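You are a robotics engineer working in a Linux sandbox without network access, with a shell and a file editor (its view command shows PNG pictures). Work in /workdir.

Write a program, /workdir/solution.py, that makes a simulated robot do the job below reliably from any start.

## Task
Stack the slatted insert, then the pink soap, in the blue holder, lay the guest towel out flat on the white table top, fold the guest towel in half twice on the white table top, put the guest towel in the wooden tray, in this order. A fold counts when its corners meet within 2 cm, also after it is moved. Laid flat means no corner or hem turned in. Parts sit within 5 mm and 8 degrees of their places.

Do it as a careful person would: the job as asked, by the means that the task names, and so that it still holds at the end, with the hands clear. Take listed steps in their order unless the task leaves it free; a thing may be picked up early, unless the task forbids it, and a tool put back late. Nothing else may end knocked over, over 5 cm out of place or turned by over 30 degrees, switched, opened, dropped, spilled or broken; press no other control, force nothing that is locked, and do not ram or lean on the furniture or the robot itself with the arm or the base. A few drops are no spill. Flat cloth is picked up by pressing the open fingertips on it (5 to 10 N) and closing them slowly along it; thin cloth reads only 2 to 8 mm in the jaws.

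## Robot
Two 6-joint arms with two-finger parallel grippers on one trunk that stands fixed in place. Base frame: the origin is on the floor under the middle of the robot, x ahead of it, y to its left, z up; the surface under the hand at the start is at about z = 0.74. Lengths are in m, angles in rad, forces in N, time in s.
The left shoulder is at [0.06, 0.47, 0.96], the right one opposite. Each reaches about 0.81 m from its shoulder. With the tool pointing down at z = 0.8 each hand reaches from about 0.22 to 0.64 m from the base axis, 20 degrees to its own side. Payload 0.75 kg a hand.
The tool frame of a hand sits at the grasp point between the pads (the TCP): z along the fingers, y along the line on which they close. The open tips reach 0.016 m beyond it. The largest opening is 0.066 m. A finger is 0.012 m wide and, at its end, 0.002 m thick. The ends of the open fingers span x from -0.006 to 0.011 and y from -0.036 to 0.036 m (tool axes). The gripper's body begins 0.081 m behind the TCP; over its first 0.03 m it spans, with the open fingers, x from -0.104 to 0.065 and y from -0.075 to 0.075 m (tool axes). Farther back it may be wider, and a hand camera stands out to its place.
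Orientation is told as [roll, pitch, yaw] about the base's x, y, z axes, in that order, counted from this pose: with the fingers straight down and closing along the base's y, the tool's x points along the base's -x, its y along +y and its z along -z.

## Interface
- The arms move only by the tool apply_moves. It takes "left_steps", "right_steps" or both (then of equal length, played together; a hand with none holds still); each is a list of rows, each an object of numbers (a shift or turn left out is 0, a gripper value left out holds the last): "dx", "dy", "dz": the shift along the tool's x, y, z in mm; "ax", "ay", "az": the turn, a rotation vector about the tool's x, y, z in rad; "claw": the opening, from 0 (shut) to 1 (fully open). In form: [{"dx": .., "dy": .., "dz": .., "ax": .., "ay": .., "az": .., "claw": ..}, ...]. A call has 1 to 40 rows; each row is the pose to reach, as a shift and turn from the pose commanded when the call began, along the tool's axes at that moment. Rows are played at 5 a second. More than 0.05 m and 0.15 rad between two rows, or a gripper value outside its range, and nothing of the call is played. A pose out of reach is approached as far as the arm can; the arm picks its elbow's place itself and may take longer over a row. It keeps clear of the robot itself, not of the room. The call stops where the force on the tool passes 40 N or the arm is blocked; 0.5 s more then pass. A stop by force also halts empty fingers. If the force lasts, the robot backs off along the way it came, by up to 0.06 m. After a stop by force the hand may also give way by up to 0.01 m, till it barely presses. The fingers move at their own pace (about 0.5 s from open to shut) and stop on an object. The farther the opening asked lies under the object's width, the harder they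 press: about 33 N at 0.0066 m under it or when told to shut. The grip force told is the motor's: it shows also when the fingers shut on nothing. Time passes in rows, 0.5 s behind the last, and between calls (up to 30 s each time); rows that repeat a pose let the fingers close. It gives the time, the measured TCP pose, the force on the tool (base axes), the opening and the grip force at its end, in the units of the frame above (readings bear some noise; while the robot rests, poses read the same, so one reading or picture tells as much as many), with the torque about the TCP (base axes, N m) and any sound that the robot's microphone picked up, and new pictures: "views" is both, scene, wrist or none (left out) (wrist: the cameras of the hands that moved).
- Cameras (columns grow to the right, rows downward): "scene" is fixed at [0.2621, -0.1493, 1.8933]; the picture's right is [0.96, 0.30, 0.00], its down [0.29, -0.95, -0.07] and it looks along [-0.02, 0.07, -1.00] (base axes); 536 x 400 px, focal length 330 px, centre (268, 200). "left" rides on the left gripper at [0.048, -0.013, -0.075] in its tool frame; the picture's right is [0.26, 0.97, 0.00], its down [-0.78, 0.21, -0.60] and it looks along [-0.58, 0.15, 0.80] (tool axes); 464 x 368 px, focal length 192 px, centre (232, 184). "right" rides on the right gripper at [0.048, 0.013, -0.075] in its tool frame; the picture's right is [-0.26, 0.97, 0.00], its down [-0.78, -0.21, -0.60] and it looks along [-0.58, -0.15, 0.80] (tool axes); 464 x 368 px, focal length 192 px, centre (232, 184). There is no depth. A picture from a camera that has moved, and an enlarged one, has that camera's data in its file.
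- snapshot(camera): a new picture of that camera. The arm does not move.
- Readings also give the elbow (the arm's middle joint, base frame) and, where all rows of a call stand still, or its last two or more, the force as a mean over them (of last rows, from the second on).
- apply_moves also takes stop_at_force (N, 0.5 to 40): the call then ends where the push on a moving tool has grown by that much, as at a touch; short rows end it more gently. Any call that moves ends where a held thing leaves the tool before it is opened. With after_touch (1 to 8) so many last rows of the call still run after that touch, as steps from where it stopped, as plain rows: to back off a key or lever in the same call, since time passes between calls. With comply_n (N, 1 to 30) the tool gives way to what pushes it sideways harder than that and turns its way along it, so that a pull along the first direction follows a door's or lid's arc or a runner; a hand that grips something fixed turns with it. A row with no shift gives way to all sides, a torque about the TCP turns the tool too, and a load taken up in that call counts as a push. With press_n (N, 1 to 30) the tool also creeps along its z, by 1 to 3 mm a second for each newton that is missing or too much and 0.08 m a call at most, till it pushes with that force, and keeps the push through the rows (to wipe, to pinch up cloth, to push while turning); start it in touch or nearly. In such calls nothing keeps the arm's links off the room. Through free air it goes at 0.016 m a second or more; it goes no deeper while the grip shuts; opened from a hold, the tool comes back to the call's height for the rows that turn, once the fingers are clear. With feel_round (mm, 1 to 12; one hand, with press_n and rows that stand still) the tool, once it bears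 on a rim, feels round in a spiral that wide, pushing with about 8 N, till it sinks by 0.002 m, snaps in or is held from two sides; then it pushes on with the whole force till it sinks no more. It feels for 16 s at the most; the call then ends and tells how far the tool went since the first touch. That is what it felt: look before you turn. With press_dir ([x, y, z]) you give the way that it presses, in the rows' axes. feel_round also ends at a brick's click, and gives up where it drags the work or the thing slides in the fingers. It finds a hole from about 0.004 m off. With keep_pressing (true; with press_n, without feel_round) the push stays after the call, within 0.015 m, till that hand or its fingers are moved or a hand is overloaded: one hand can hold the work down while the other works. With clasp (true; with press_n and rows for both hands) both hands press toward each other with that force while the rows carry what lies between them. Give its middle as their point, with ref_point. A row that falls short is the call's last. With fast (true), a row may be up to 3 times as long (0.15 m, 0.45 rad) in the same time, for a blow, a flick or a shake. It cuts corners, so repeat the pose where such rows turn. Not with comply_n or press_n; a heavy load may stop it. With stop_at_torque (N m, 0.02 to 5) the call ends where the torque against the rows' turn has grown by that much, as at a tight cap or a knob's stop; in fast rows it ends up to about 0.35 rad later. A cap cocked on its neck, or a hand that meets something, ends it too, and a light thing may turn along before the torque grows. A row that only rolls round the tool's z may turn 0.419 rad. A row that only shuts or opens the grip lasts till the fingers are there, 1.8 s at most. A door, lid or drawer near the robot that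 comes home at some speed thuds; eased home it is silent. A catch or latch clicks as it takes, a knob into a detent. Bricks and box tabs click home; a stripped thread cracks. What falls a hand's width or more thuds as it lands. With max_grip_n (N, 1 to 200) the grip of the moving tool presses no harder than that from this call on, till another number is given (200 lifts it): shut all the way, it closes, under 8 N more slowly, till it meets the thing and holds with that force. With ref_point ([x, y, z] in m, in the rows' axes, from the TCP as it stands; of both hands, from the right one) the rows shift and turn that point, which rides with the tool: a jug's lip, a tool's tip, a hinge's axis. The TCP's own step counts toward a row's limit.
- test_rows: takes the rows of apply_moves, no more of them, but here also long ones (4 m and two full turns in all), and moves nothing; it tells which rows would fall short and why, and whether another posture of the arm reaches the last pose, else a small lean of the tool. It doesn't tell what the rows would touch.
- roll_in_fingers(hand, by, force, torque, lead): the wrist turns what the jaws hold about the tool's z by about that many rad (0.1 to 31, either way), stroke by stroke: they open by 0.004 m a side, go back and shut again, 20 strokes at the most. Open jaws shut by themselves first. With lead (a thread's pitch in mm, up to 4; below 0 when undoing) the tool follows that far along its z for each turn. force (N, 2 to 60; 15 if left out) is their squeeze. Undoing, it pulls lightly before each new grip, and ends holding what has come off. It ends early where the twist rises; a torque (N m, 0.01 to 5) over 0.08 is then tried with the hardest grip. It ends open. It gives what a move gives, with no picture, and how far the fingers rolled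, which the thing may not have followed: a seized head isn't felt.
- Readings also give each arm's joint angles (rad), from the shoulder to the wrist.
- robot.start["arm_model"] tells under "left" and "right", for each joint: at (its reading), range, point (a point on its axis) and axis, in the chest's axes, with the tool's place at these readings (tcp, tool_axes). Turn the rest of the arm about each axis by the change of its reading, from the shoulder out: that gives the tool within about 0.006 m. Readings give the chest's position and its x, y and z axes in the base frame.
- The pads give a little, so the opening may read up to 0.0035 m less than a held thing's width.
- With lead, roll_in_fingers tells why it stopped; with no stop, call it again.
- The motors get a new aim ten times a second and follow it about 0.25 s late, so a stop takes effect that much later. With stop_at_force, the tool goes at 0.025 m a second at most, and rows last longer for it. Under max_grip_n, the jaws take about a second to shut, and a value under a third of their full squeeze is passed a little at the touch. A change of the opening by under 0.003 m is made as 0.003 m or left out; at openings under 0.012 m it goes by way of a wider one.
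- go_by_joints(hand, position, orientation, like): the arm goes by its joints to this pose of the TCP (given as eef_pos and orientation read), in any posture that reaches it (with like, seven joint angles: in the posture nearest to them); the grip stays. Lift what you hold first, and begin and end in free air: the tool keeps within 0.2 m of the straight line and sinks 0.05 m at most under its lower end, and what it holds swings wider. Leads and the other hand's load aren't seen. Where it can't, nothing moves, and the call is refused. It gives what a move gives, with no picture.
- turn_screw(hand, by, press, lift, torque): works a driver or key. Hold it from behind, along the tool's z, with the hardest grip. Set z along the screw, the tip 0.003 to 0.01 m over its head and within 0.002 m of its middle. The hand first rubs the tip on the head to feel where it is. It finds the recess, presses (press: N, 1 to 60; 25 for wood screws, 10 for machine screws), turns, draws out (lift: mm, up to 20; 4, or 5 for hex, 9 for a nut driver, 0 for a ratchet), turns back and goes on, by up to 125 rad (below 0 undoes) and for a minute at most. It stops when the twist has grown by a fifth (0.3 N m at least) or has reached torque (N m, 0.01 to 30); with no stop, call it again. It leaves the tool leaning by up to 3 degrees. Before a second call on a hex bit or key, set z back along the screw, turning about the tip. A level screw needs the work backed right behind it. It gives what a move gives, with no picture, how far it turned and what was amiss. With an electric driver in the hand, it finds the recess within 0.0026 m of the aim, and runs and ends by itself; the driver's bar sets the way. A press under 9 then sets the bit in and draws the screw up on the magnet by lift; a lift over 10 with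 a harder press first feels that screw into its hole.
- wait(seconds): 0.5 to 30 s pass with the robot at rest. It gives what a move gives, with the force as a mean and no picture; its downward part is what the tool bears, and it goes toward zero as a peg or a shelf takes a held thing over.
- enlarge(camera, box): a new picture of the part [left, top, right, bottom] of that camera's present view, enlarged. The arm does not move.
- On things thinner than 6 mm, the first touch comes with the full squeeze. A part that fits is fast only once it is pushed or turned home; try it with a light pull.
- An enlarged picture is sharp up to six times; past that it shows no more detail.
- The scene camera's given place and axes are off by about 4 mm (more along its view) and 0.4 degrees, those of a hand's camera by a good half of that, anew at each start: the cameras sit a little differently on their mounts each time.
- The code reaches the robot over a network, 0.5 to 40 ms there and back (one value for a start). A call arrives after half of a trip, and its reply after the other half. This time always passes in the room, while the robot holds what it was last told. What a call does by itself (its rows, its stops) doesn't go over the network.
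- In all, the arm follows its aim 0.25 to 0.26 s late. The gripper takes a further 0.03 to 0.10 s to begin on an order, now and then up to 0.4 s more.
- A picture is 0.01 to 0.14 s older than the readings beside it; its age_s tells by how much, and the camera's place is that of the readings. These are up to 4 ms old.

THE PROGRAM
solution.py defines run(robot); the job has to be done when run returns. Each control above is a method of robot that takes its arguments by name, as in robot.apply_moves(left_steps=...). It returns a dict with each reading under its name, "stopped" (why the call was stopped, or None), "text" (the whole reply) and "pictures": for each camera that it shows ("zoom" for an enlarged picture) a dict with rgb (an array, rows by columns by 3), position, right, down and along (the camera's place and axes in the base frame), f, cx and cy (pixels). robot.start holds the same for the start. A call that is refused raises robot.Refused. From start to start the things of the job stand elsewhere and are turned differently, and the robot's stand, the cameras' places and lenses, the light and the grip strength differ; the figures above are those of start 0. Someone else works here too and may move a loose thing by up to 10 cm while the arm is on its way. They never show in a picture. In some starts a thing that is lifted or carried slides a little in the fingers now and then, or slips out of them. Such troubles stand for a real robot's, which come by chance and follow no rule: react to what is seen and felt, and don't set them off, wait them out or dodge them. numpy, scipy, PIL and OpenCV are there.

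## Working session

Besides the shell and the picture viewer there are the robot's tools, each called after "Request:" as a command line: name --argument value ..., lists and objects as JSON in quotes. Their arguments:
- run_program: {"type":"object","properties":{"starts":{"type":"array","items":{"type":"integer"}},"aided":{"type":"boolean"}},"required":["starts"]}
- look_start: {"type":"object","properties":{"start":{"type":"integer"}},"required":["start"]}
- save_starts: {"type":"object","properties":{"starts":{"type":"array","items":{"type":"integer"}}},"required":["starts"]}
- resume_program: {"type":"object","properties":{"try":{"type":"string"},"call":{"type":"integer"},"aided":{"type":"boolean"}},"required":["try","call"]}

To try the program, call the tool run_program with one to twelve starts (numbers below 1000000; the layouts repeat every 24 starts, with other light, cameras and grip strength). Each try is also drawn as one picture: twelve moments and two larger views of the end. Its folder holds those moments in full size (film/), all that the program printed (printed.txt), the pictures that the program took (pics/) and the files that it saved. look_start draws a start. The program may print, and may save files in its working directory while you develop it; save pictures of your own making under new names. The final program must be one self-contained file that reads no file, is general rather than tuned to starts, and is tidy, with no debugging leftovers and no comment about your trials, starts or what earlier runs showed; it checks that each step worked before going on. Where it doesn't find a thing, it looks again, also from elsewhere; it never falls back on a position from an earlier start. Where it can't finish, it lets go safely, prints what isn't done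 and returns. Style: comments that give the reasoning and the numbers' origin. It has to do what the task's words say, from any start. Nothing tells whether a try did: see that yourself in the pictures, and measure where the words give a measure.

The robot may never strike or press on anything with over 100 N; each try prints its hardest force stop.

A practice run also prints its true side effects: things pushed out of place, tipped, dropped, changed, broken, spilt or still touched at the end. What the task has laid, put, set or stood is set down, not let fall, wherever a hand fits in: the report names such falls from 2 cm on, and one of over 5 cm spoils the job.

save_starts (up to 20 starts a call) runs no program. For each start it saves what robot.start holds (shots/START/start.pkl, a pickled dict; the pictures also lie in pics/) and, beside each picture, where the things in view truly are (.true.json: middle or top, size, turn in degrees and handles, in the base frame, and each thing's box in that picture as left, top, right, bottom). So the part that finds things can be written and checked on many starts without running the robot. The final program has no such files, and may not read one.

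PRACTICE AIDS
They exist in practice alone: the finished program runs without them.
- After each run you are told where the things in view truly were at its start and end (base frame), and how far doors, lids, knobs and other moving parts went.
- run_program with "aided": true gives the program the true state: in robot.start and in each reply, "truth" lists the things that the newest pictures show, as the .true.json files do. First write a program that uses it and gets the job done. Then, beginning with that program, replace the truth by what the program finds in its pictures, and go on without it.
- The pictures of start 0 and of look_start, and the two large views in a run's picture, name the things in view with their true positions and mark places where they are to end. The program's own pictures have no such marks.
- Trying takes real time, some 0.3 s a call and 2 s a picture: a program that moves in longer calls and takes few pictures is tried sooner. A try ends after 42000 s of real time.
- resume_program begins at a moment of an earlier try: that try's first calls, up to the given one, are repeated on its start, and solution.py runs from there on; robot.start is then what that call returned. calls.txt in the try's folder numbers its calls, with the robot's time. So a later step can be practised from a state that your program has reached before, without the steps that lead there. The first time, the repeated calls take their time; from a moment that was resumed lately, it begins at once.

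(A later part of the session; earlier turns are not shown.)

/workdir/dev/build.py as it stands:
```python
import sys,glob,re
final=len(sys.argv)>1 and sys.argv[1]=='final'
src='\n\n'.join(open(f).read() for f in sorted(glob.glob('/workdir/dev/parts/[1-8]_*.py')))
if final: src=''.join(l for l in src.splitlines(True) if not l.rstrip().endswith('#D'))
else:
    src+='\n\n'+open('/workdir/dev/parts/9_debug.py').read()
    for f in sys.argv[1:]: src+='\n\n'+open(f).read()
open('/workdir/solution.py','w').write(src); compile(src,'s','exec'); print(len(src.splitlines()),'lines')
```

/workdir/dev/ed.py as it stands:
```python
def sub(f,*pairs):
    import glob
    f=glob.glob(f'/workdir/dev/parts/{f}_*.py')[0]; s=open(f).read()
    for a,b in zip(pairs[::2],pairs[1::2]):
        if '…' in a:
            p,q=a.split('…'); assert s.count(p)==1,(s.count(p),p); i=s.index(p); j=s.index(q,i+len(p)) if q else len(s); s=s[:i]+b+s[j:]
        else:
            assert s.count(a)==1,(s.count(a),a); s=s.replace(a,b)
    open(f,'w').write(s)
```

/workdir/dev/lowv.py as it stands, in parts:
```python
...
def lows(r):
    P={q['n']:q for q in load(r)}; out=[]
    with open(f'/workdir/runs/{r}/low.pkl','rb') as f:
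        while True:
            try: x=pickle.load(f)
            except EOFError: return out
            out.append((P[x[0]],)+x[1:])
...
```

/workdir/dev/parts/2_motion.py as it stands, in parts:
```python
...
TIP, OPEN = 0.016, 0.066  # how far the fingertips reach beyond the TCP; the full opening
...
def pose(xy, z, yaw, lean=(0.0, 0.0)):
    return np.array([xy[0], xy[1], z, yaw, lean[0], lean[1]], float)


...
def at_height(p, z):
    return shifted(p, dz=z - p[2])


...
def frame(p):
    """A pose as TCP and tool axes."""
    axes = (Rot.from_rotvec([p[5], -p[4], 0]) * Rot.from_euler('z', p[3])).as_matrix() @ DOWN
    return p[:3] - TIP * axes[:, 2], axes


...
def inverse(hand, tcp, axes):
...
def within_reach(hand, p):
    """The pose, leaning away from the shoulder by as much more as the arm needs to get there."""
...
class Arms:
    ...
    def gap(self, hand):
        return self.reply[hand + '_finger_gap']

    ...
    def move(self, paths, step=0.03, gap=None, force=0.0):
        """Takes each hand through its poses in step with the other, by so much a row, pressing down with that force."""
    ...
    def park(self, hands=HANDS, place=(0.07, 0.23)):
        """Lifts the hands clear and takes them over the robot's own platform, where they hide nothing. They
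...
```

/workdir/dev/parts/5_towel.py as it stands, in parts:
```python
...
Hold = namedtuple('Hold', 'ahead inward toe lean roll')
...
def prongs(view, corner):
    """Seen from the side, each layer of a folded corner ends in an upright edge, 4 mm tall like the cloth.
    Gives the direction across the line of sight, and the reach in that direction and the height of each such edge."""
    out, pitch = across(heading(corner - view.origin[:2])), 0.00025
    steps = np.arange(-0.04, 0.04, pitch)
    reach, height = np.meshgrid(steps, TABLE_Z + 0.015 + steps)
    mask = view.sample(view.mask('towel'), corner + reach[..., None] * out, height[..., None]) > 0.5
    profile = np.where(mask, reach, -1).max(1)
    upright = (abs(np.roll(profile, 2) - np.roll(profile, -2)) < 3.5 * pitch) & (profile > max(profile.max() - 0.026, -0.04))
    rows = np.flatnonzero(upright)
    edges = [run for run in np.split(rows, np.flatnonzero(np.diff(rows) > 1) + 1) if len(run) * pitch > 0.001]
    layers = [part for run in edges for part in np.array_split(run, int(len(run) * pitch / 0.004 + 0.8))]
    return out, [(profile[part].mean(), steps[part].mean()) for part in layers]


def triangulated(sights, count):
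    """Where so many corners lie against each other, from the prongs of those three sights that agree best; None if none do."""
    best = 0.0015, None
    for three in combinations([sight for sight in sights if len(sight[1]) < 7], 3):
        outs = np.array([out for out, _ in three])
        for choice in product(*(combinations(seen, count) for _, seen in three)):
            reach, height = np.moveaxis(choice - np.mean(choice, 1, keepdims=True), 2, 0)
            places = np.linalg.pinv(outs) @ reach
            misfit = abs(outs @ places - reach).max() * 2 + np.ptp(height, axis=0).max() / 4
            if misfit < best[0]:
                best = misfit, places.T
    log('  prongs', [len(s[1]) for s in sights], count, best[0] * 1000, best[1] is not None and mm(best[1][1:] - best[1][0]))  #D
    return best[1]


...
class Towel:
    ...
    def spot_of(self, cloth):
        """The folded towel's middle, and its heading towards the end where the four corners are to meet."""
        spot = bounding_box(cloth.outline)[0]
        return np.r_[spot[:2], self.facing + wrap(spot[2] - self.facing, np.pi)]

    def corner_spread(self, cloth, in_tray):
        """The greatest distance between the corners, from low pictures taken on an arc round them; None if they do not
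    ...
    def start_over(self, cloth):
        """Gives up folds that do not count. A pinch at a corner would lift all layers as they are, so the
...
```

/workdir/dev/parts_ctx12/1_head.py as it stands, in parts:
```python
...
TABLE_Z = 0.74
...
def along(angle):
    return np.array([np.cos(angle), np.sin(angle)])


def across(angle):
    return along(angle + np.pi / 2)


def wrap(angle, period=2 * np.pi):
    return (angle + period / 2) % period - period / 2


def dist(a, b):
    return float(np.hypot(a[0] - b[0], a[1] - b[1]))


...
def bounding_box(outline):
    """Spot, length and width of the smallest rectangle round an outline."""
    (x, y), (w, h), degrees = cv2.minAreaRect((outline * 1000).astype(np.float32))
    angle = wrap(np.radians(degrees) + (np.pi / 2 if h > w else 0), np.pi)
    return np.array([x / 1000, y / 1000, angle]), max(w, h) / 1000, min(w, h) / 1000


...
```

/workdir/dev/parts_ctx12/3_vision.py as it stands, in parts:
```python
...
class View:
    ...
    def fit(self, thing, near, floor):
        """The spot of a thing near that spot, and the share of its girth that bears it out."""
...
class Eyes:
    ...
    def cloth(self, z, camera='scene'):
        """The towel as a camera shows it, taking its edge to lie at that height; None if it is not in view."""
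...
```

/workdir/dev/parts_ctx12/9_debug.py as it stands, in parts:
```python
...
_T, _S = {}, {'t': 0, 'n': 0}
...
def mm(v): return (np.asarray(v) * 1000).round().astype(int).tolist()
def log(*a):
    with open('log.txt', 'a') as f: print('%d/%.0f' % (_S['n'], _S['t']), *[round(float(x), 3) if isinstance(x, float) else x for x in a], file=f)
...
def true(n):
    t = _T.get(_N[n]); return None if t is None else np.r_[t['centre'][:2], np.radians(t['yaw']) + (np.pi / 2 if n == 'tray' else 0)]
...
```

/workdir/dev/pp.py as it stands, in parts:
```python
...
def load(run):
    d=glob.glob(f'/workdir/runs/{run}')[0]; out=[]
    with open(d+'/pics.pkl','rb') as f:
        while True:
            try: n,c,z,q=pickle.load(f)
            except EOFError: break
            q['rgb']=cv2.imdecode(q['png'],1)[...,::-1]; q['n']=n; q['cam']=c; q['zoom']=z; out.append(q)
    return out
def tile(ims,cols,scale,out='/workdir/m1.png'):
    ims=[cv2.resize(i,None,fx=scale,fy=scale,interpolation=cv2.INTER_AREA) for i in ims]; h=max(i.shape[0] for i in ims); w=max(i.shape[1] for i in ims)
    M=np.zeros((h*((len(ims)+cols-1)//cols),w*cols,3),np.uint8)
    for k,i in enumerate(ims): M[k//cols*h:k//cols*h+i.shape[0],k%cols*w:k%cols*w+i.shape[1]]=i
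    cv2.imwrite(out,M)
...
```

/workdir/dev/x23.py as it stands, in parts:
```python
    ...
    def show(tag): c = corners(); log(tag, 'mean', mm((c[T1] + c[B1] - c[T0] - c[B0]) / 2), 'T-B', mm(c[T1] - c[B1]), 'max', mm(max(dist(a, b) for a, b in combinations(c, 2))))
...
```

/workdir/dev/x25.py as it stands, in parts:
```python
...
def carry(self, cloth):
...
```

```bash
cd /workdir; sed -i "1s/.*/PTS = [('280_start74', 361), ('280_start80', 320), ('283_start90', 324), ('283_start86', 361)]/" dev/x25.py; sed -i 's/^VS = .*/VS = [dict(ins=(.008,))]/' dev/x25.py; python3 dev/build.py dev/x25.py; for p in 280_start74:361 280_start80:320 283_start90:324 283_start86:361; do grep -E "^ *${p#*:}\b" runs/${p%:*}/calls.txt | cut -c1-80; done
```

```text
1595 lines
361 496.8 s snapshot
320 446.5 s snapshot
324 464.5 s snapshot
361 509.5 s snapshot
```

Request:
resume_program --try "280_start80" --call 320 --aided true

```text
start 80: the program ran to its end; ended at 489 s after 40 calls; force stops 0; side effects: none; picture: runs/290_start80/film.png
truly, at the start (base frame, m): soap holder middle [0.545, 0.161, 0.748], turned -109.0 degrees; slatted insert middle [0.562, 0.308, 0.748], turned -36.0 degrees; guest soap middle [0.656, -0.129, 0.753], turned 147.0 degrees; guest towel middle [0.327, 0.184, 0.76], its own corners [[0.331, 0.287, 0.743], [0.28, 0.162, 0.743], [0.264, 0.058, 0.757], [0.417, 0.287, 0.743]], 29% lying open; white table top top [0.57, -0.17, 0.74], turned -90.0 degrees; towel tray top [0.561, -0.392, 0.746], turned -102.0 degrees
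truly, at the end (base frame, m): soap holder middle [0.566, 0.382, 0.748], turned -129.0 degrees; slatted insert middle [0.566, 0.381, 0.754], turned 51.0 degrees; guest soap middle [0.567, 0.38, 0.776], turned -129.0 degrees; guest towel middle [0.564, -0.38, 0.758], its own corners [[0.672, -0.342, 0.756], [0.675, -0.34, 0.762], [0.662, -0.327, 0.77], [0.672, -0.344, 0.75]], 27% lying open; white table top top [0.57, -0.17, 0.74], turned -90.0 degrees; towel tray top [0.561, -0.392, 0.746], turned -102.0 degrees
```

Request:
resume_program --try "283_start86" --call 361 --aided true

```text
start 86: the program ran to its end; ended at 553 s after 40 calls; force stops 0; side effects: none; picture: runs/291_start86/film.png
truly, at the start (base frame, m): soap holder middle [0.572, 0.233, 0.748], turned 33.0 degrees; slatted insert middle [0.515, 0.415, 0.748], turned 50.0 degrees; guest soap middle [0.556, 0.011, 0.753], turned -37.0 degrees; guest towel middle [0.294, 0.268, 0.761], its own corners [[0.314, 0.366, 0.743], [0.238, 0.255, 0.743], [0.29, 0.141, 0.743], [0.399, 0.345, 0.743]], 30% lying open; white table top top [0.52, -0.02, 0.74], turned -90.0 degrees; towel tray top [0.513, -0.262, 0.746], turned -116.0 degrees; wooden tray middle [0.513, -0.262, 0.751], turned -116.0 degrees
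truly, at the end (base frame, m): soap holder middle [0.609, 0.483, 0.748], turned 33.0 degrees; slatted insert middle [0.606, 0.484, 0.754], turned 33.0 degrees; guest soap middle [0.609, 0.48, 0.776], turned 33.0 degrees; guest towel middle [0.43, 0.007, 0.751], its own corners [[0.533, 0.059, 0.745], [0.523, 0.058, 0.764], [0.54, 0.052, 0.755], [0.539, 0.06, 0.751]], 27% lying open; white table top top [0.52, -0.02, 0.74], turned -90.0 degrees; towel tray top [0.516, -0.259, 0.746], turned -117.0 degrees
```

```bash
cd /workdir; for d in runs/29[01]_*; do echo $d; grep -E " L |REL|VAR" $d/log.txt; done
```

```text
runs/290_start80
322/448 VAR {'ins': (0.008,)}
324/448 L 0 2,-8 1,4 -10,8 a-0.05
341/464 L in 2,-8 1,4 -10,8 a-0.05
346/468 L shut8.7 3,-8 1,3 -10,7 a-0.07
349/474 L 0.17 1,-8 2,4 -9,11 a-0.06
351/477 L 0.07 2,-8 1,3 -9,8 a-0.31
353/479 L -0.03 0,-2 2,3 -13,13 a-0.24
360/489 L end 0,-2 2,3 -13,12 a-0.25
360/489   REL 2 [672, -344, 750] [[0, 2, 6], [3, 4, 12], [-10, 17, 20]] max 20
runs/291_start86
363/510 VAR {'ins': (0.008,)}
365/510 L 0 -6,-2 2,-8 -16,-4 a-0.13
382/529 L in -6,-2 2,-8 -16,-4 a-0.13
387/533 L shut0.0 -6,-2 2,-8 -16,-4 a-0.13
390/538 L 0.17 -6,-2 2,-8 -16,-4 a-0.13
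392/540 L 0.07 -6,-2 2,-8 -16,-4 a-0.13
394/542 L -0.03 -6,-2 2,-8 -16,-4 a-0.13
401/553 L end -6,-2 2,-8 -16,-4 a-0.13
401/553   REL 2 [533, 59, 745] [[6, 1, 6], [7, -7, 10], [-10, -1, 19]] max 18
```

```bash
cd /workdir; cat dev/lowv.py; cat dev/lv.py dev/pp.py; nproc
```

```text
import sys,os,pickle; sys.path.insert(0,'/workdir/dev'); from pp import *
def lows(r):
    P={q['n']:q for q in load(r)}; out=[]
    with open(f'/workdir/runs/{r}/low.pkl','rb') as f:
        while True:
            try: x=pickle.load(f)
            except EOFError: return out
            out.append((P[x[0]],)+x[1:])
if __name__=='__main__':
    tile([cv2.resize(bgr(x[0],r[:3]+' '),(400,400)) for r in sorted(os.listdir('/workdir/runs'))[-int(sys.argv[1]):] for x in lows(r)],int(sys.argv[2]),float(sys.argv[3]))
"lv.py n cols scale idx,idx : chosen wrist/zoom pictures of the last n runs"
import sys,os; sys.path.insert(0,'/workdir/dev'); from pp import *
ims=[]
for r in sorted(os.listdir('/workdir/runs'))[-int(sys.argv[1]):]:
    P=[q for q in load(r) if q['cam']!='scene' or q['zoom']]
    ims+=[cv2.resize(bgr(P[max(-len(P),min(int(i),len(P)-1))],r[:3]+' '),(400,350)) for i in sys.argv[4].split(',')]
tile(ims,int(sys.argv[2]),float(sys.argv[3]))
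import pickle,sys,glob,cv2,numpy as np
def load(run):
    d=glob.glob(f'/workdir/runs/{run}')[0]; out=[]
    with open(d+'/pics.pkl','rb') as f:
        while True:
            try: n,c,z,q=pickle.load(f)
            except EOFError: break
            q['rgb']=cv2.imdecode(q['png'],1)[...,::-1]; q['n']=n; q['cam']=c; q['zoom']=z; out.append(q)
    return out
def tile(ims,cols,scale,out='/workdir/m1.png'):
    ims=[cv2.resize(i,None,fx=scale,fy=scale,interpolation=cv2.INTER_AREA) for i in ims]; h=max(i.shape[0] for i in ims); w=max(i.shape[1] for i in ims)
    M=np.zeros((h*((len(ims)+cols-1)//cols),w*cols,3),np.uint8)
    for k,i in enumerate(ims): M[k//cols*h:k//cols*h+i.shape[0],k%cols*w:k%cols*w+i.shape[1]]=i
    cv2.imwrite(out,M)
def bgr(q,tag=''):
    im=np.ascontiguousarray(q['rgb'][...,::-1]); cv2.putText(im,tag+str(q['n']),(4,24),0,.8,(0,255,255),2); return im
if __name__=='__main__':  # pp.py cols scale run:n,n,n run:n-n ...
    ims=[]
    for a in sys.argv[3:]:
        r,ns=a.split(':'); P=load(r.replace('s','_start'))
        for n in ns.split(','):
            k=n.rstrip('zw'); lo,hi=(k.split('-')*2)[:2]
            ims+=[bgr(q,r.split('s')[1]+':') for q in P if int(lo)<=q['n']<=int(hi) and (n[-1]!='z' or q['zoom']) and (n[-1]!='w' or q['cam']!='scene')]
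    tile(ims,int(sys.argv[1]),float(sys.argv[2]))
2
```

```bash
cd /workdir; cat > dev/t34.py <<'E'
"offline: prong measurement against the truth"
import sys,glob,pickle,os; sys.path.insert(0,'/workdir/dev'); from lowv import *
if not os.path.exists('dev/lows.pkl') or len(sys.argv)>2:
    G=[]
    for d in sorted(glob.glob('runs/*/low.pkl')):
        r=d.split('/')[1]
        if int(r[:3])<245: continue
        L=lows(r)
        for k in range(0,len(L)-3,4):
            for x in L[k:k+4]: x[0].pop('rgb',None)
            G.append((r,L[k:k+4]))
    pickle.dump(G,open('dev/lows.pkl','wb'))
G=pickle.load(open('dev/lows.pkl','rb'))
src='\n\n'.join(open(f).read() for f in sorted(glob.glob('/workdir/dev/parts/[1-8]_*.py')))
src=''.join(l for l in src.splitlines(True) if not l.rstrip().endswith('#D'))
def mod(*p):
    s=src
    for a,b in zip(p[::2],p[1::2]): assert a in s,a; s=s.replace(a,b)
    g={}; exec(s,g); return g
MS=[mod(),mod('profile.max() - 0.026','profile.max() - 0.036')] if sys.argv[1]=='a' else [mod()]
for r,L in G:
    c=L[-1][6]; c=c[np.argsort(c[:,2])]; T=c[:,:2]-c[:,:2].mean(0); Q=max(np.linalg.norm(a-b) for a in T for b in T); o=[]
    for g in MS:
        S=[]
        for q,origin,axes,white,corner,end,_ in L:
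            q['rgb']=cv2.imdecode(q['png'],1)[...,::-1]; v=g['View'](q,white); v.origin,v.axes=origin,axes; S.append(g['prongs'](v,corner))
        f=g['triangulated'](S,4)
        o.append(''.join(str(len(s[1])) for s in S)+(' ?' if f is None else ' M%d e%d'%(max(np.linalg.norm(a-b) for a in f for b in f)*1000,np.linalg.norm(f-T,axis=1).max()*1000)))
    print(r.replace('_start','s'),L[0][0]['n'],'T' if c[0,2]>.748 else '','Q%d'%(Q*1000),' | '.join(o))
E
python3 dev/t34.py a
```

```text
245s48 292  Q13 4444 M15 e1 | 4444 M15 e1
245s48 344 T Q13 6555 M13 e0 | 6555 M13 e0
245s51 487  Q13 4444 M14 e0 | 4444 M14 e0
245s51 843  Q18 4444 M19 e1 | 4444 M19 e1
245s65 365  Q12 4445 M12 e0 | 4445 M12 e0
245s65 414 T Q13 7763 ? | 8763 ?
245s66 640  Q27 3333 ? | 3333 ?
268s50 494  Q63 2223 ? | 3223 ?
268s52 423  Q31 3344 ? | 3344 ?
268s52 596  Q27 4444 M26 e1 | 4444 M26 e1
268s52 744  Q28 3344 ? | 3344 ?
268s52 953  Q33 3334 ? | 3334 ?
268s56 324  Q22 3433 ? | 3433 ?
268s58 708  Q17 5444 M16 e1 | 5444 M16 e1
268s63 704  Q19 5333 ? | 5333 ?
268s70 445  Q11 4444 M10 e0 | 4444 M10 e0
268s70 495 T Q11 6556 M8 e8 | 7556 M8 e8
280s74 368  Q13 4445 M13 e1 | 4445 M13 e1
280s74 592  Q13 4445 M13 e0 | 4445 M13 e0
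280s74 677 T Q26 5433 ? | 5433 ?
280s80 327  Q20 4443 M19 e0 | 4443 M19 e0
280s80 570  Q24 4344 ? | 4344 ?
280s80 723  Q15 5444 M15 e0 | 5444 M15 e0
280s80 771 T Q20 5433 ? | 5433 ?
280s89 669  Q31 4444 M31 e23 | 4444 M31 e23
280s89 1013  Q10 4544 M10 e0 | 4544 M10 e0
280s95 282  Q18 4444 M18 e0 | 4444 M18 e0
280s95 546  Q20 4444 M20 e0 | 5444 M20 e0
280s95 902  Q30 3332 ? | 4444 M30 e0
283s75 707  Q23 5543 ? | 5543 ?
283s75 927  Q14 4444 M13 e0 | 4444 M13 e0
283s86 387  Q18 3444 M18 e0 | 3444 M18 e0
283s86 628  Q23 3334 ? | 3334 ?
283s86 862  Q25 4322 ? | 5322 ?
283s87 314  Q23 4444 M24 e0 | 4444 M24 e0
283s87 509  Q15 3444 M15 e0 | 3444 M15 e0
283s87 556 T Q17 5332 ? | 5332 ?
283s90 331  Q22 4433 ? | 4433 ?
283s90 523  Q123 3111 ? | 4111 ?
283s90 702  Q32 2333 ? | 2333 ?
283s90 907  Q23 7333 ? | 7333 ?
```

```bash
cd /workdir; cat > dev/t35.py <<'E'
import sys,pickle; sys.path.insert(0,'/workdir/dev'); from pp import *
G=pickle.load(open('dev/lows.pkl','rb')); ims=[]
for r,L in G:
    if L[-1][6][:,2].min()>.748:
        for x in (L[0],L[3]):
            q=x[0]; q['rgb']=cv2.imdecode(q['png'],1)[...,::-1]; ims.append(cv2.resize(bgr(q,r[-2:]+' '),(300,300)))
tile(ims,4,1)
E
python3 dev/t35.py
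```

```text
(no output)
```

View /workdir/m1.png

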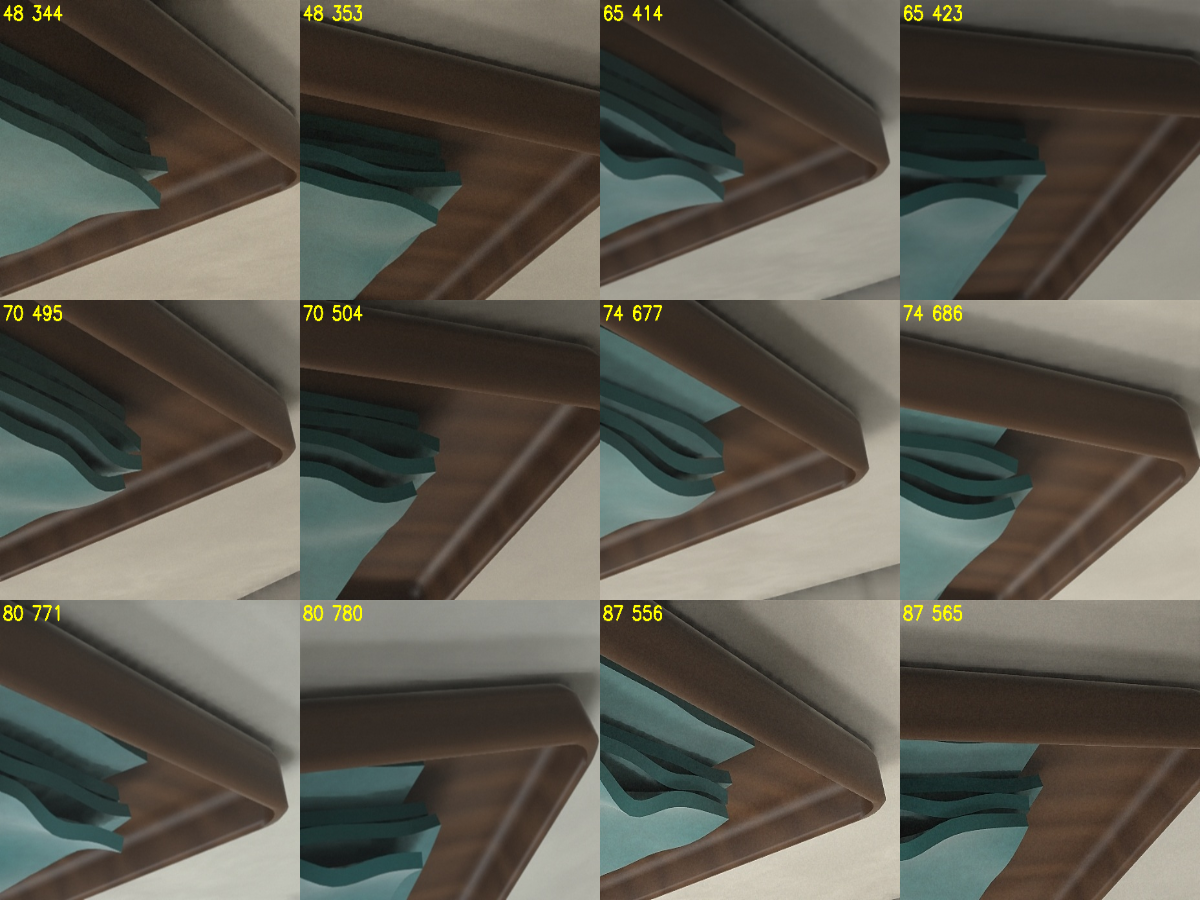

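```bash
cd /workdir; python3 dev/f2.py 245 268 | grep " n"; grep -h "nip " runs/{245,268,280,283}_*/log.txt | awk '{printf "%s ", $3}'; echo; grep -h creep runs/{245,268,280,283,286,290,291}_*/log.txt | cut -d' ' -f4-9 | tr '\n' ';'
```

```text
245s48:286 F1(0,-1)(11,-14) g54/124  199x147 | -1,-8 3,5 -7,4 Q14 n n | -1,0 4,5 -9,6 Q13
245s51:465 F1(-6,-3)(-7,-11) g76/56  204x139 | -4,5 8,-1 -2,1 Q14 | -4,5 8,-1 -3,1 Q14 n n | -4,25 10,-4 -3,2 Q32
245s65:343 F1(8,-3)(17,-13) g61/68  199x142 | -4,-8 0,3 -8,-3 Q12 | -3,-7 0,4 -11,-1 Q12 n n | -3,-3 0,3 -13,0 Q13
268s70:439 F1(6,-1)(16,-18) g70/85  199x140 | -4,-7 -6,4 -9,-7 Q11 n n | -6,-1 -4,2 -11,-2 Q11
11.6 10.0 11.0 8.6 11.6 9.5 10.4 9.6 8.8 8.8 9.9 9.2 7.9 7.4 9.2 8.4 9.5 8.4 
creep -1 [13, -12, 0, -26,;creep -2 [8, -4, 1, -14,;creep -2 [10, -6, 0, -23,;creep -5 [15, -7, 1, -22,;creep -4 [13, -10, 1, -23,;creep -4 [17, -12, 1, -31,;creep -2 [14, -11, 0, -27,;creep -2 [12, -9, 0, -20,;creep -7 [14, -7, 2, -21,;creep -1 [7, -4, 0, -13,;creep -4 [13, -6, 1, -18,;creep -1 [12, -10, 0, -23,;creep -1 [11, -7, 0, -16,;creep 1 [1, -1, 1, 2,;
```

```bash
cd /workdir; python3 dev/lv.py 2 4 0.8 1,2,3,4
```

```text
(no output)
```

View /workdir/m1.png

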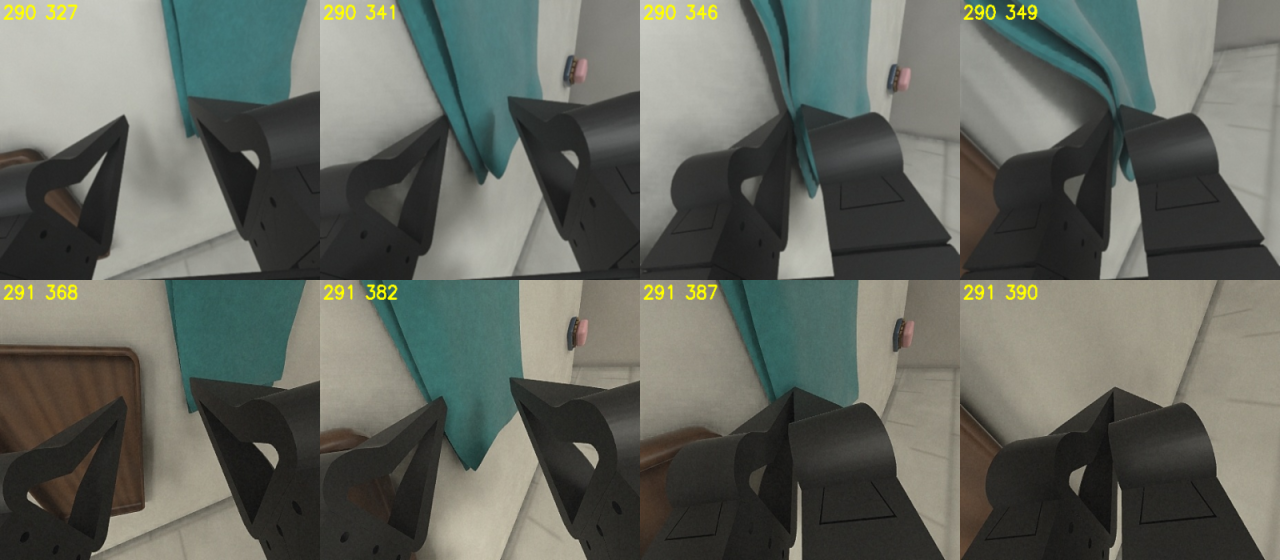

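```bash
cd /workdir; grep -E "bear|tie|creep" runs/29[01]_*/log.txt | cut -c6-; grep -h -B1 creep runs/{245,268,280,283}_*/log.txt | grep bear; grep "tie r" runs/283_start86/log.txt | head -12
```

```text
290_start80/log.txt:327/453   tie r True [0, 3, 1, -30, -5, 11] rest [1, 11] 74
290_start80/log.txt:333/459   bear 2.0 [767] [11.4]
290_start80/log.txt:340/464   creep -1 [11, -7, 0, -16, 19, -2]
291_start86/log.txt:368/516   tie r True [0, -1, 1, -18, 0, 2] rest [0, 1] 59
291_start86/log.txt:374/523   bear 2.0 [778] [5.4]
291_start86/log.txt:381/529   creep 1 [1, -1, 1, 2, 1, -4]
315/438   bear 2.0 [758] [11.1]
506/677   bear 2.0 [767] [7.8]
385/535   bear 2.0 [763] [11.7]
727/1107   bear 2.0 [763] [9.1]
465/624   bear 2.0 [756] [13.2]
389/524   bear 2.0 [760] [14.1]
614/862   bear 2.0 [759] [12.9]
741/1078   bear 2.0 [765] [4.9]
1033/1586   bear 2.0 [761] [9.3]
945/1419   bear 2.0 [763] [8.3]
527/735   bear 2.0 [762] [9.0]
166/205   tie r True [5, -4, 1, -12, -11, 10] rest [0, 0] 64
168/209   tie r True [-2, 1, 0, 0, -4, -1] rest [0, 0] 37
207/285   tie r True [-2, -1, 0, -1, -1, 2] rest [0, 0] 54
247/349   tie r True [-1, -1, 0, -1, 0, -1] rest [0, 1] 48
271/383   tie r True [2, 2, 0, 3, 3, 1] rest [0, 1] 45
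292/416   tie r True [-1, 0, 0, 3, 0, -2] rest [0, 1] 74
317/453   tie r True [3, 0, 1, -10, 5, 4] rest [0, 1] 60
332/478   tie r True [-2, 1, 0, 11, 5, 0] rest [0, 1] 54
366/514   tie r True [0, -1, -3, 13, 0, -7] rest [0, 1] 45
472/696   tie r True [-3, -1, -1, -18, -9, 2] rest [0, 1] 66
513/761   tie r True [1, 2, 0, 1, 0, 3] rest [0, 1] 74
533/794   tie r True [0, 1, 0, -3, -1, 2] rest [0, 1] 74
```

```bash
cd /workdir; ls runs/280_start74; grep -n -A8 "for stages in" dev/parts_ctx12/5_towel.py | cut -c1-220; for r in 245 268 280 283; do grep -h FOLD1 runs/${r}_*/log.txt | python3 -c "
import sys,re,numpy as np
A=np.array([[int(x) for x in re.findall(r'-?\d+',l.split('FOLD1')[1])] for l in sys.stdin])[:,[0,1,3,4]]; print(len(A),np.median(A,0),A.std(0).round(1))"; done
```

```text
calls.txt
film
film.png
log.txt
low.pkl
pics
pics.pkl
printed.txt
solution.py
state.pkl
308:        for stages in ([(-0.118, 0.89), (-0.108, 0.85), (-0.07, 0.82), (-0.05, 0.80)], [(-0.025, 0.775), (-0.005, 0.756)]):
309-            lower = {h: self.corner_ahead(h) for h in HANDS}
310-            log('  lower', mm(list(lower.values())), mm(corners())); _S['z'] = corners()[..., -1]  #D
311-            # The upper layer will be the inner one of the second fold, and have 2 cm to spare
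312-            # at the end that is turned over. Laid 8 mm to the right, it shares that out between both ends.
313-            middle = (lower[LEFT][1] + lower[RIGHT][1]) / 2 - 0.008
314-            arms.move({h: [pose([lower[h][0] + x + 0.008 * (h == RIGHT) - 0.002, middle + half * SIDE[h]], z, -toe * SIDE[h]) for x, z in stages]
315-                       for h in HANDS}, step=0.015)
316-        self.release()
5 [  0.  -2.   6. -11.] [4.7 1.9 7.9 2.8]
14 [ 6.   3.5  5.5 -9. ] [5.4 4.2 6.1 4.7]
11 [ -3.  -5.   9. -14.] [4.  3.2 4.6 3.8]
19 [ 7.  2.  2. -7.] [40.   5.6 34.3  8.7]
```

```bash
cd /workdir; for r in 245_start48 268_start70 280_start74 283_start75; do echo $r; grep -E "middle = \(lower|pose\(\[lower|allowance =|^END_HOLDS" runs/$r/solution.py | cut -c1-170; done; python3 dev/f2.py 245 268 | cut -c1-90
```

```text
245_start48
END_HOLDS = {LEFT: Hold(0.023, 0.020, 0.7, 0.4, 0.0), RIGHT: Hold(0.028, 0.018, 1.55, 0.68, -0.14)}
            middle = (lower[LEFT][1] + lower[RIGHT][1]) / 2 - 0.008
            arms.move({h: [pose([lower[h][0] + x - 0.003 * SIDE[h], middle + half * SIDE[h]], z, -toe * SIDE[h]) for x, z in stages]
268_start70
END_HOLDS = {LEFT: Hold(0.023, 0.020, 0.7, 0.4, 0.0), RIGHT: Hold(0.016, 0.035, 1.55, 0.68, -0.13)}
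            middle = (lower[LEFT][1] + lower[RIGHT][1]) / 2 - 0.008
            arms.move({h: [pose([lower[h][0] + x + 0.008 * (h == RIGHT) - 0.002, middle + half * SIDE[h]], z, -toe * SIDE[h]) for x, z in stages]
280_start74
END_HOLDS = {LEFT: Hold(0.020, 0.019, 0.7, 0.4, 0.0), RIGHT: Hold(0.016, 0.035, 1.55, 0.68, -0.13)}
            middle = (lower[LEFT][1] + lower[RIGHT][1]) / 2 - 0.014
            arms.move({h: [pose([lower[h][0] + x + 0.008 * (h == RIGHT) - 0.002, middle + half * SIDE[h]], z, -toe * SIDE[h]) for x, z in stages]
283_start75
END_HOLDS = {LEFT: Hold(0.020, 0.019, 0.7, 0.4, 0.0), RIGHT: Hold(0.016, 0.035, 1.55, 0.68, -0.13)}
        allowance = {LEFT: (-0.002, -0.013), RIGHT: (0.010, -0.007)}
            middle = (lower[LEFT][1] + lower[RIGHT][1]) / 2
            goals = {h: shifted(pose([lower[h][0], middle + half * SIDE[h]], 0, -toe * SIDE[h]), *allowance[h]) for h in HANDS}
245s48:286 F1(0,-1)(11,-14) g54/124  199x147 | -1,-8 3,5 -7,4 Q14 n n | -1,0 4,5 -9,6 Q13
245s51:465 F1(-6,-3)(-7,-11) g76/56  204x139 | -4,5 8,-1 -2,1 Q14 | -4,5 8,-1 -3,1 Q14 n n
245s51:819 F1(4,-2)(6,-6) g56/86  205x142 | -3,-5 10,4 -10,5 Q19 | -2,-5 9,4 -9,6 Q18
245s65:343 F1(8,-3)(17,-13) g61/68  199x142 | -4,-8 0,3 -8,-3 Q12 | -3,-7 0,4 -11,-1 Q12 n
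245s66:634 F1(-1,2)(6,-10) g103/182  202x155 | 1,-1 27,-7 10,8 Q28
268s50:283 F1(14,4)(3,-6) g56/48  230x143 | 4,-14 -64,-2 -78,2 Q84
268s50:488 F1(10,4)(10,-9) g64/84  215x154 | 2,-9 -45,13 -56,17 Q63
268s50:756 F1(12,5)(-1,-8) g52/92  225x143 | 3,-12 -53,4 -73,8 Q79
268s52:417 F1(0,-2)(9,-13) g73/88  213x146 | -2,-1 28,-11 20,-6 Q32
268s52:590 F1(-3,-4)(3,-13) g73/88  210x143 | -3,5 21,-8 10,0 Q27
268s52:738 F1(1,-6)(-4,-5) g73/70  213x142 | -5,0 23,-5 12,-4 Q29
268s52:947 F1(2,1)(1,-9) g80/84  211x142 | 0,-1 7,-10 -24,3 Q33
268s56:318 F1(14,8)(-2,-4) g55/100  202x143 | 5,-15 16,5 6,5 Q22
268s58:375 F1(8,5)(0,1) g48/54  259x144 | 5,-9 34,-28 -131,-32 Q166
268s58:548 F1(6,9)(8,-7) g61/61  224x146 | 7,-8 44,7 25,6 Q44
268s58:685 F1(1,3)(8,-14) g54/102  201x148 | 2,-2 17,4 12,2 Q17 | 3,-2 17,3 12,2 Q17 | -6,
268s63:682 F1(10,4)(16,-12) g53/89  206x145 | 2,-12 17,-7 -1,-13 Q19 | 1,-12 16,-8 -3,-13 
268s70:439 F1(6,-1)(16,-18) g70/85  199x140 | -4,-7 -6,4 -9,-7 Q11 n n | -6,-1 -4,2 -11,-2
```

```bash
cd /workdir; cat > dev/e.py <<'E'
import sys; sys.path.insert(0,'/workdir/dev')
from ed import sub
sub(5,
"Hold(0.020, 0.019, 0.7, 0.4, 0.0)","Hold(0.022, 0.020, 0.7, 0.4, 0.0)",
"        if any(arms.gap(h) < 0.0015 for h in poses):","        if any(arms.gap(h) < 0.0025 * layers - 0.001 for h in poses):  # each layer reads 2.5 mm or more",
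"        self.half_length = 0.195…        self.facing",
"""        # The towel's stiffness decides where a fold lands, so these three aims are corrected by each fold that misses.
        self.overlap = 0.016  # of the first fold's upper layer at the right end
        self.half_length = 0.195  # of the second fold's lower half: half of the towel, less what the bend takes up
        self.leftward = 0.0  # of the second fold's upper half
""",
"allowance = {LEFT: (-0.002, -0.013), RIGHT: (0.010, -0.007)}","allowance = {LEFT: (0.002, -0.014), RIGHT: (self.overlap, -0.014)}",
"        end = {LEFT: corner + across(way) * 0.005, RIGHT: corner + along(way) * 0.008 - across(way) * (dist(near_left, near_right) + 0.002)}",
"""        goal = corner + across(way) * self.leftward
        end = {LEFT: goal + across(way) * 0.005, RIGHT: goal + along(way) * 0.008 - across(way) * (dist(near_left, near_right) + 0.002)}""",
"def nipping_pose(",
'''def spread_of(corners):
    return max(dist(a, b) for a, b in combinations(corners, 2))


def nipping_pose(''',
"    def corner_spread(…    def start_over",
'''    def corners(self, cloth, in_tray):
        """The corners in the folded towel's own axes, the lowest first, from low pictures taken on an arc round them; None if they
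        do not show. On the table all four must; in the tray the camera looks over the rim, and the upper layers may hide some."""
        arms, (spot, length, width) = self.arms, bounding_box(cloth.outline)
        end, sights = self.spot_of(cloth)[2], []
        corner = spot[:2] + along(end) * length / 2 + across(end) * width / 2
        hand, back, height, arc = ((RIGHT, 0.17, 0.06, np.linspace((0.2, 0.35), (0.95, 0.2), 6)) if in_tray else
                                   (LEFT, 0.25, 0.009, np.linspace((1.2, 0.3), (0.55, 0.15), 4)))
        for k, (bearing, lean) in enumerate(arc):
            p = pose(corner - along(end - bearing) * back, TABLE_Z + height, end - bearing, along(end - bearing) * lean)
            if k == 0:
                arms.move({hand: at_height(p, 0.87)}, gap=OPEN)
            arms.move({hand: p}, step=0.015)
            self.eyes.view(hand)
            view = self.eyes.view(hand, corner, 0.045)
            sights.append(prongs(view, corner))
            with open('low.pkl', 'ab') as o: _pk.dump((_S['n'], view.origin, view.axes, view.white, corner, end, corners()), o)  #D
        if in_tray: arms.move({hand: pose(corner - along(end + .5) * .02, 0.85, end + .5)}); self.eyes.view(hand); view = self.eyes.view(hand, corner, 0.05)  #D
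        if in_tray: _pk.dump((_S['n'], view.origin, view.axes, view.white, corner, end, corners()), open('top.pkl', 'ab'))  #D
        arms.park([hand])
        if in_tray: self.eyes.view(); self.eyes.view('scene', corner, .06)  #D
        for count in (4, 3, 2) if in_tray else (4,):
            found = triangulated(sights, count)
            if found is not None:
                log('NOTE', 'M%d=%d' % (count, mm(spread_of(found))))  #D
                return found @ np.array([along(end), across(end)]).T
        log('NOTE', 'M?')  #D
        return None

    def fit_to_carry(self, corners):
        """Whether the corners will still meet in the tray. On the way the bottom layer falls behind by 4 to 8 mm, and by up
        to 13 mm unless it starts short. The others shift a little too, so the first attempts are held to a closer fit."""
        lags = 0.004, np.interp(corners[0, 1] - corners[1, 1], [-0.006, 0.002], [0.008, 0.013])
        worst = max(spread_of([corners[0] + [0, lag], *corners[1:]]) for lag in lags)
        log('NOTE', 'P%d' % mm(worst))  #D
        return worst < min(0.016 + 0.001 * self.attempts, 0.019)

    def correct_aims(self, cloth, corners):
        """Keeps each aim at about the mean of what the attempts so far would have needed."""
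        if corners is None:  # the outline still tells whether the upper half fell long or short
            miss = 0.0, 0.012 if bounding_box(cloth.outline)[1] > self.half_length + 0.014 else -0.012, 0.0
        else:
            upper = corners[2:].mean(0)
            miss = corners[0, 1] - corners[1, 1] + 0.007, upper[0] - corners[:2, 0].mean(), upper[1] - corners[1, 1]
        change = np.clip(miss, -0.02, 0.02) / min(self.attempts + 2, 4)
        self.overlap = np.clip(self.overlap + change[0], 0.004, 0.026)
        self.half_length = np.clip(self.half_length + change[1] / 2, 0.189, 0.203)
        self.leftward = np.clip(self.leftward - change[2], -0.012, 0.012)
        log('  aims', mm([self.overlap, self.half_length, self.leftward]))  #D

''',
"for depth in (0.016, 0.028):","for depth in (0.008, 0.016, 0.028):  # the deeper the finger goes, the more of the bottom layer it rolls back",
"            if (self.corner_spread(cloth, in_tray=True) or 0.0) < 0.019:",
"            corners = self.corners(cloth, in_tray=True)\n            if corners is None or spread_of(corners) < 0.019:",
"        elif (self.corner_spread(cloth, in_tray=False)…",
'''        else:
            corners = self.corners(cloth, in_tray=False)
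            if corners is not None and self.fit_to_carry(corners):
                self.carry(cloth)
            else:
                self.correct_aims(cloth, corners)
                self.start_over(cloth)
        return False
''')
sub(6,"towel.step, 36)","towel.step, 50)")
E
python3 dev/e.py; python3 dev/build.py; cat > dev/t36.py <<'E'
import sys,glob,json; sys.path.insert(0,'/workdir'); from solution import *
for s in range(24):
    T={}
    for f in glob.glob(f'shots/{s}/pics/*.true.json'):
        j=json.load(open(f)); T.update({t['name']:t for t in (j if isinstance(j,list) else j['things'])})
    t=T.get('wooden tray') or T.get('towel tray')
    if not t: continue
    c=np.array((t.get('centre') or t.get('top'))[:2]); end=wrap(np.radians(t['yaw'])+np.pi/2,np.pi); corner=c+along(end)*.1+across(end)*.065; o=[]
    for b,l in np.linspace((0.2, 0.35), (0.95, 0.2), 3):
        p=pose(corner-along(end-b)*.17,.8,end-b,along(end-b)*l); q=within_reach(RIGHT,p); o.append('%.2f/%.2f'%(np.linalg.norm((q-p)[4:]),inverse(RIGHT,*frame(q))[4]))
    p=pose(corner - along(end + .5) * .02, 0.85, end + .5); q=within_reach(RIGHT,p)
    print(s,c.round(2),round(end,2),*o,'top %.2f/%.2f'%(np.linalg.norm((q-p)[4:]),inverse(RIGHT,*frame(q))[4]))
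E
python3 dev/t36.py
```

```text
1588 lines
0 [ 0.38 -0.44] 0.14 0.00/0.35 0.00/0.61 0.00/0.82 top 0.00/1.00
1 [ 0.48 -0.33] -0.45 0.00/0.92 0.00/1.27 0.16/1.34 top 0.00/1.32
2 [ 0.48 -0.44] 0.1 0.00/0.38 0.00/0.68 0.00/0.96 top 0.00/1.22
3 [ 0.56 -0.25] -0.3 0.00/1.12 0.25/1.16 0.63/0.80 top 0.33/1.15
4 [ 0.48 -0.44] 0.07 0.00/0.41 0.00/0.71 0.00/0.98 top 0.00/1.22
5 [ 0.5  -0.39] 0.44 0.00/0.30 0.00/0.57 0.00/0.84 top 0.00/1.24
6 [ 0.43 -0.38] 0.02 0.00/0.51 0.00/0.80 0.00/1.05 top 0.00/1.15
7 [ 0.47 -0.48] -0.05 0.00/0.40 0.00/0.70 0.00/0.97 top 0.00/1.19
8 [ 0.56 -0.39] -0.21 0.00/0.74 0.00/1.12 0.14/1.29 top 0.12/1.37
9 [ 0.44 -0.33] -0.35 0.00/0.82 0.00/1.12 0.00/1.44 top 0.00/1.22
10 [ 0.4  -0.25] 0.45 0.00/0.46 0.00/0.76 0.00/1.02 top 0.00/1.19
11 [ 0.44 -0.35] 0.35 0.00/0.36 0.00/0.65 0.00/0.91 top 0.00/1.16
12 [ 0.43 -0.44] 0.23 0.00/0.28 0.00/0.57 0.00/0.81 top 0.00/1.08
13 [ 0.46 -0.29] -0.33 0.00/0.91 0.00/1.26 0.16/1.33 top 0.00/1.34
14 [ 0.51 -0.26] -0.45 0.00/1.12 0.15/1.31 0.49/0.99 top 0.08/1.42
15 [ 0.5 -0.2] 0.21 0.00/0.73 0.00/1.11 0.14/1.29 top 0.14/1.35
16 [ 0.56 -0.36] -0.35 0.00/0.90 0.00/1.33 0.33/1.13 top 0.15/1.34
17 [ 0.47 -0.24] -0.02 0.00/0.80 0.00/1.15 0.11/1.35 top 0.00/1.45
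18 [ 0.54 -0.34] -0.16 0.00/0.76 0.00/1.13 0.13/1.31 top 0.07/1.43
19 [ 0.38 -0.28] 0.19 0.00/0.58 0.00/0.86 0.00/1.11 top 0.00/1.14
20 [ 0.49 -0.45] 0.12 0.00/0.37 0.00/0.67 0.00/0.95 top 0.00/1.25
21 [ 0.53 -0.31] -0.05 0.00/0.74 0.00/1.11 0.12/1.32 top 0.08/1.42
22 [ 0.48 -0.36] -0.4 0.00/0.82 0.00/1.15 0.04/1.45 top 0.00/1.29
23 [ 0.41 -0.45] -0.03 0.00/0.41 0.00/0.69 0.00/0.92 top 0.00/1.07
```

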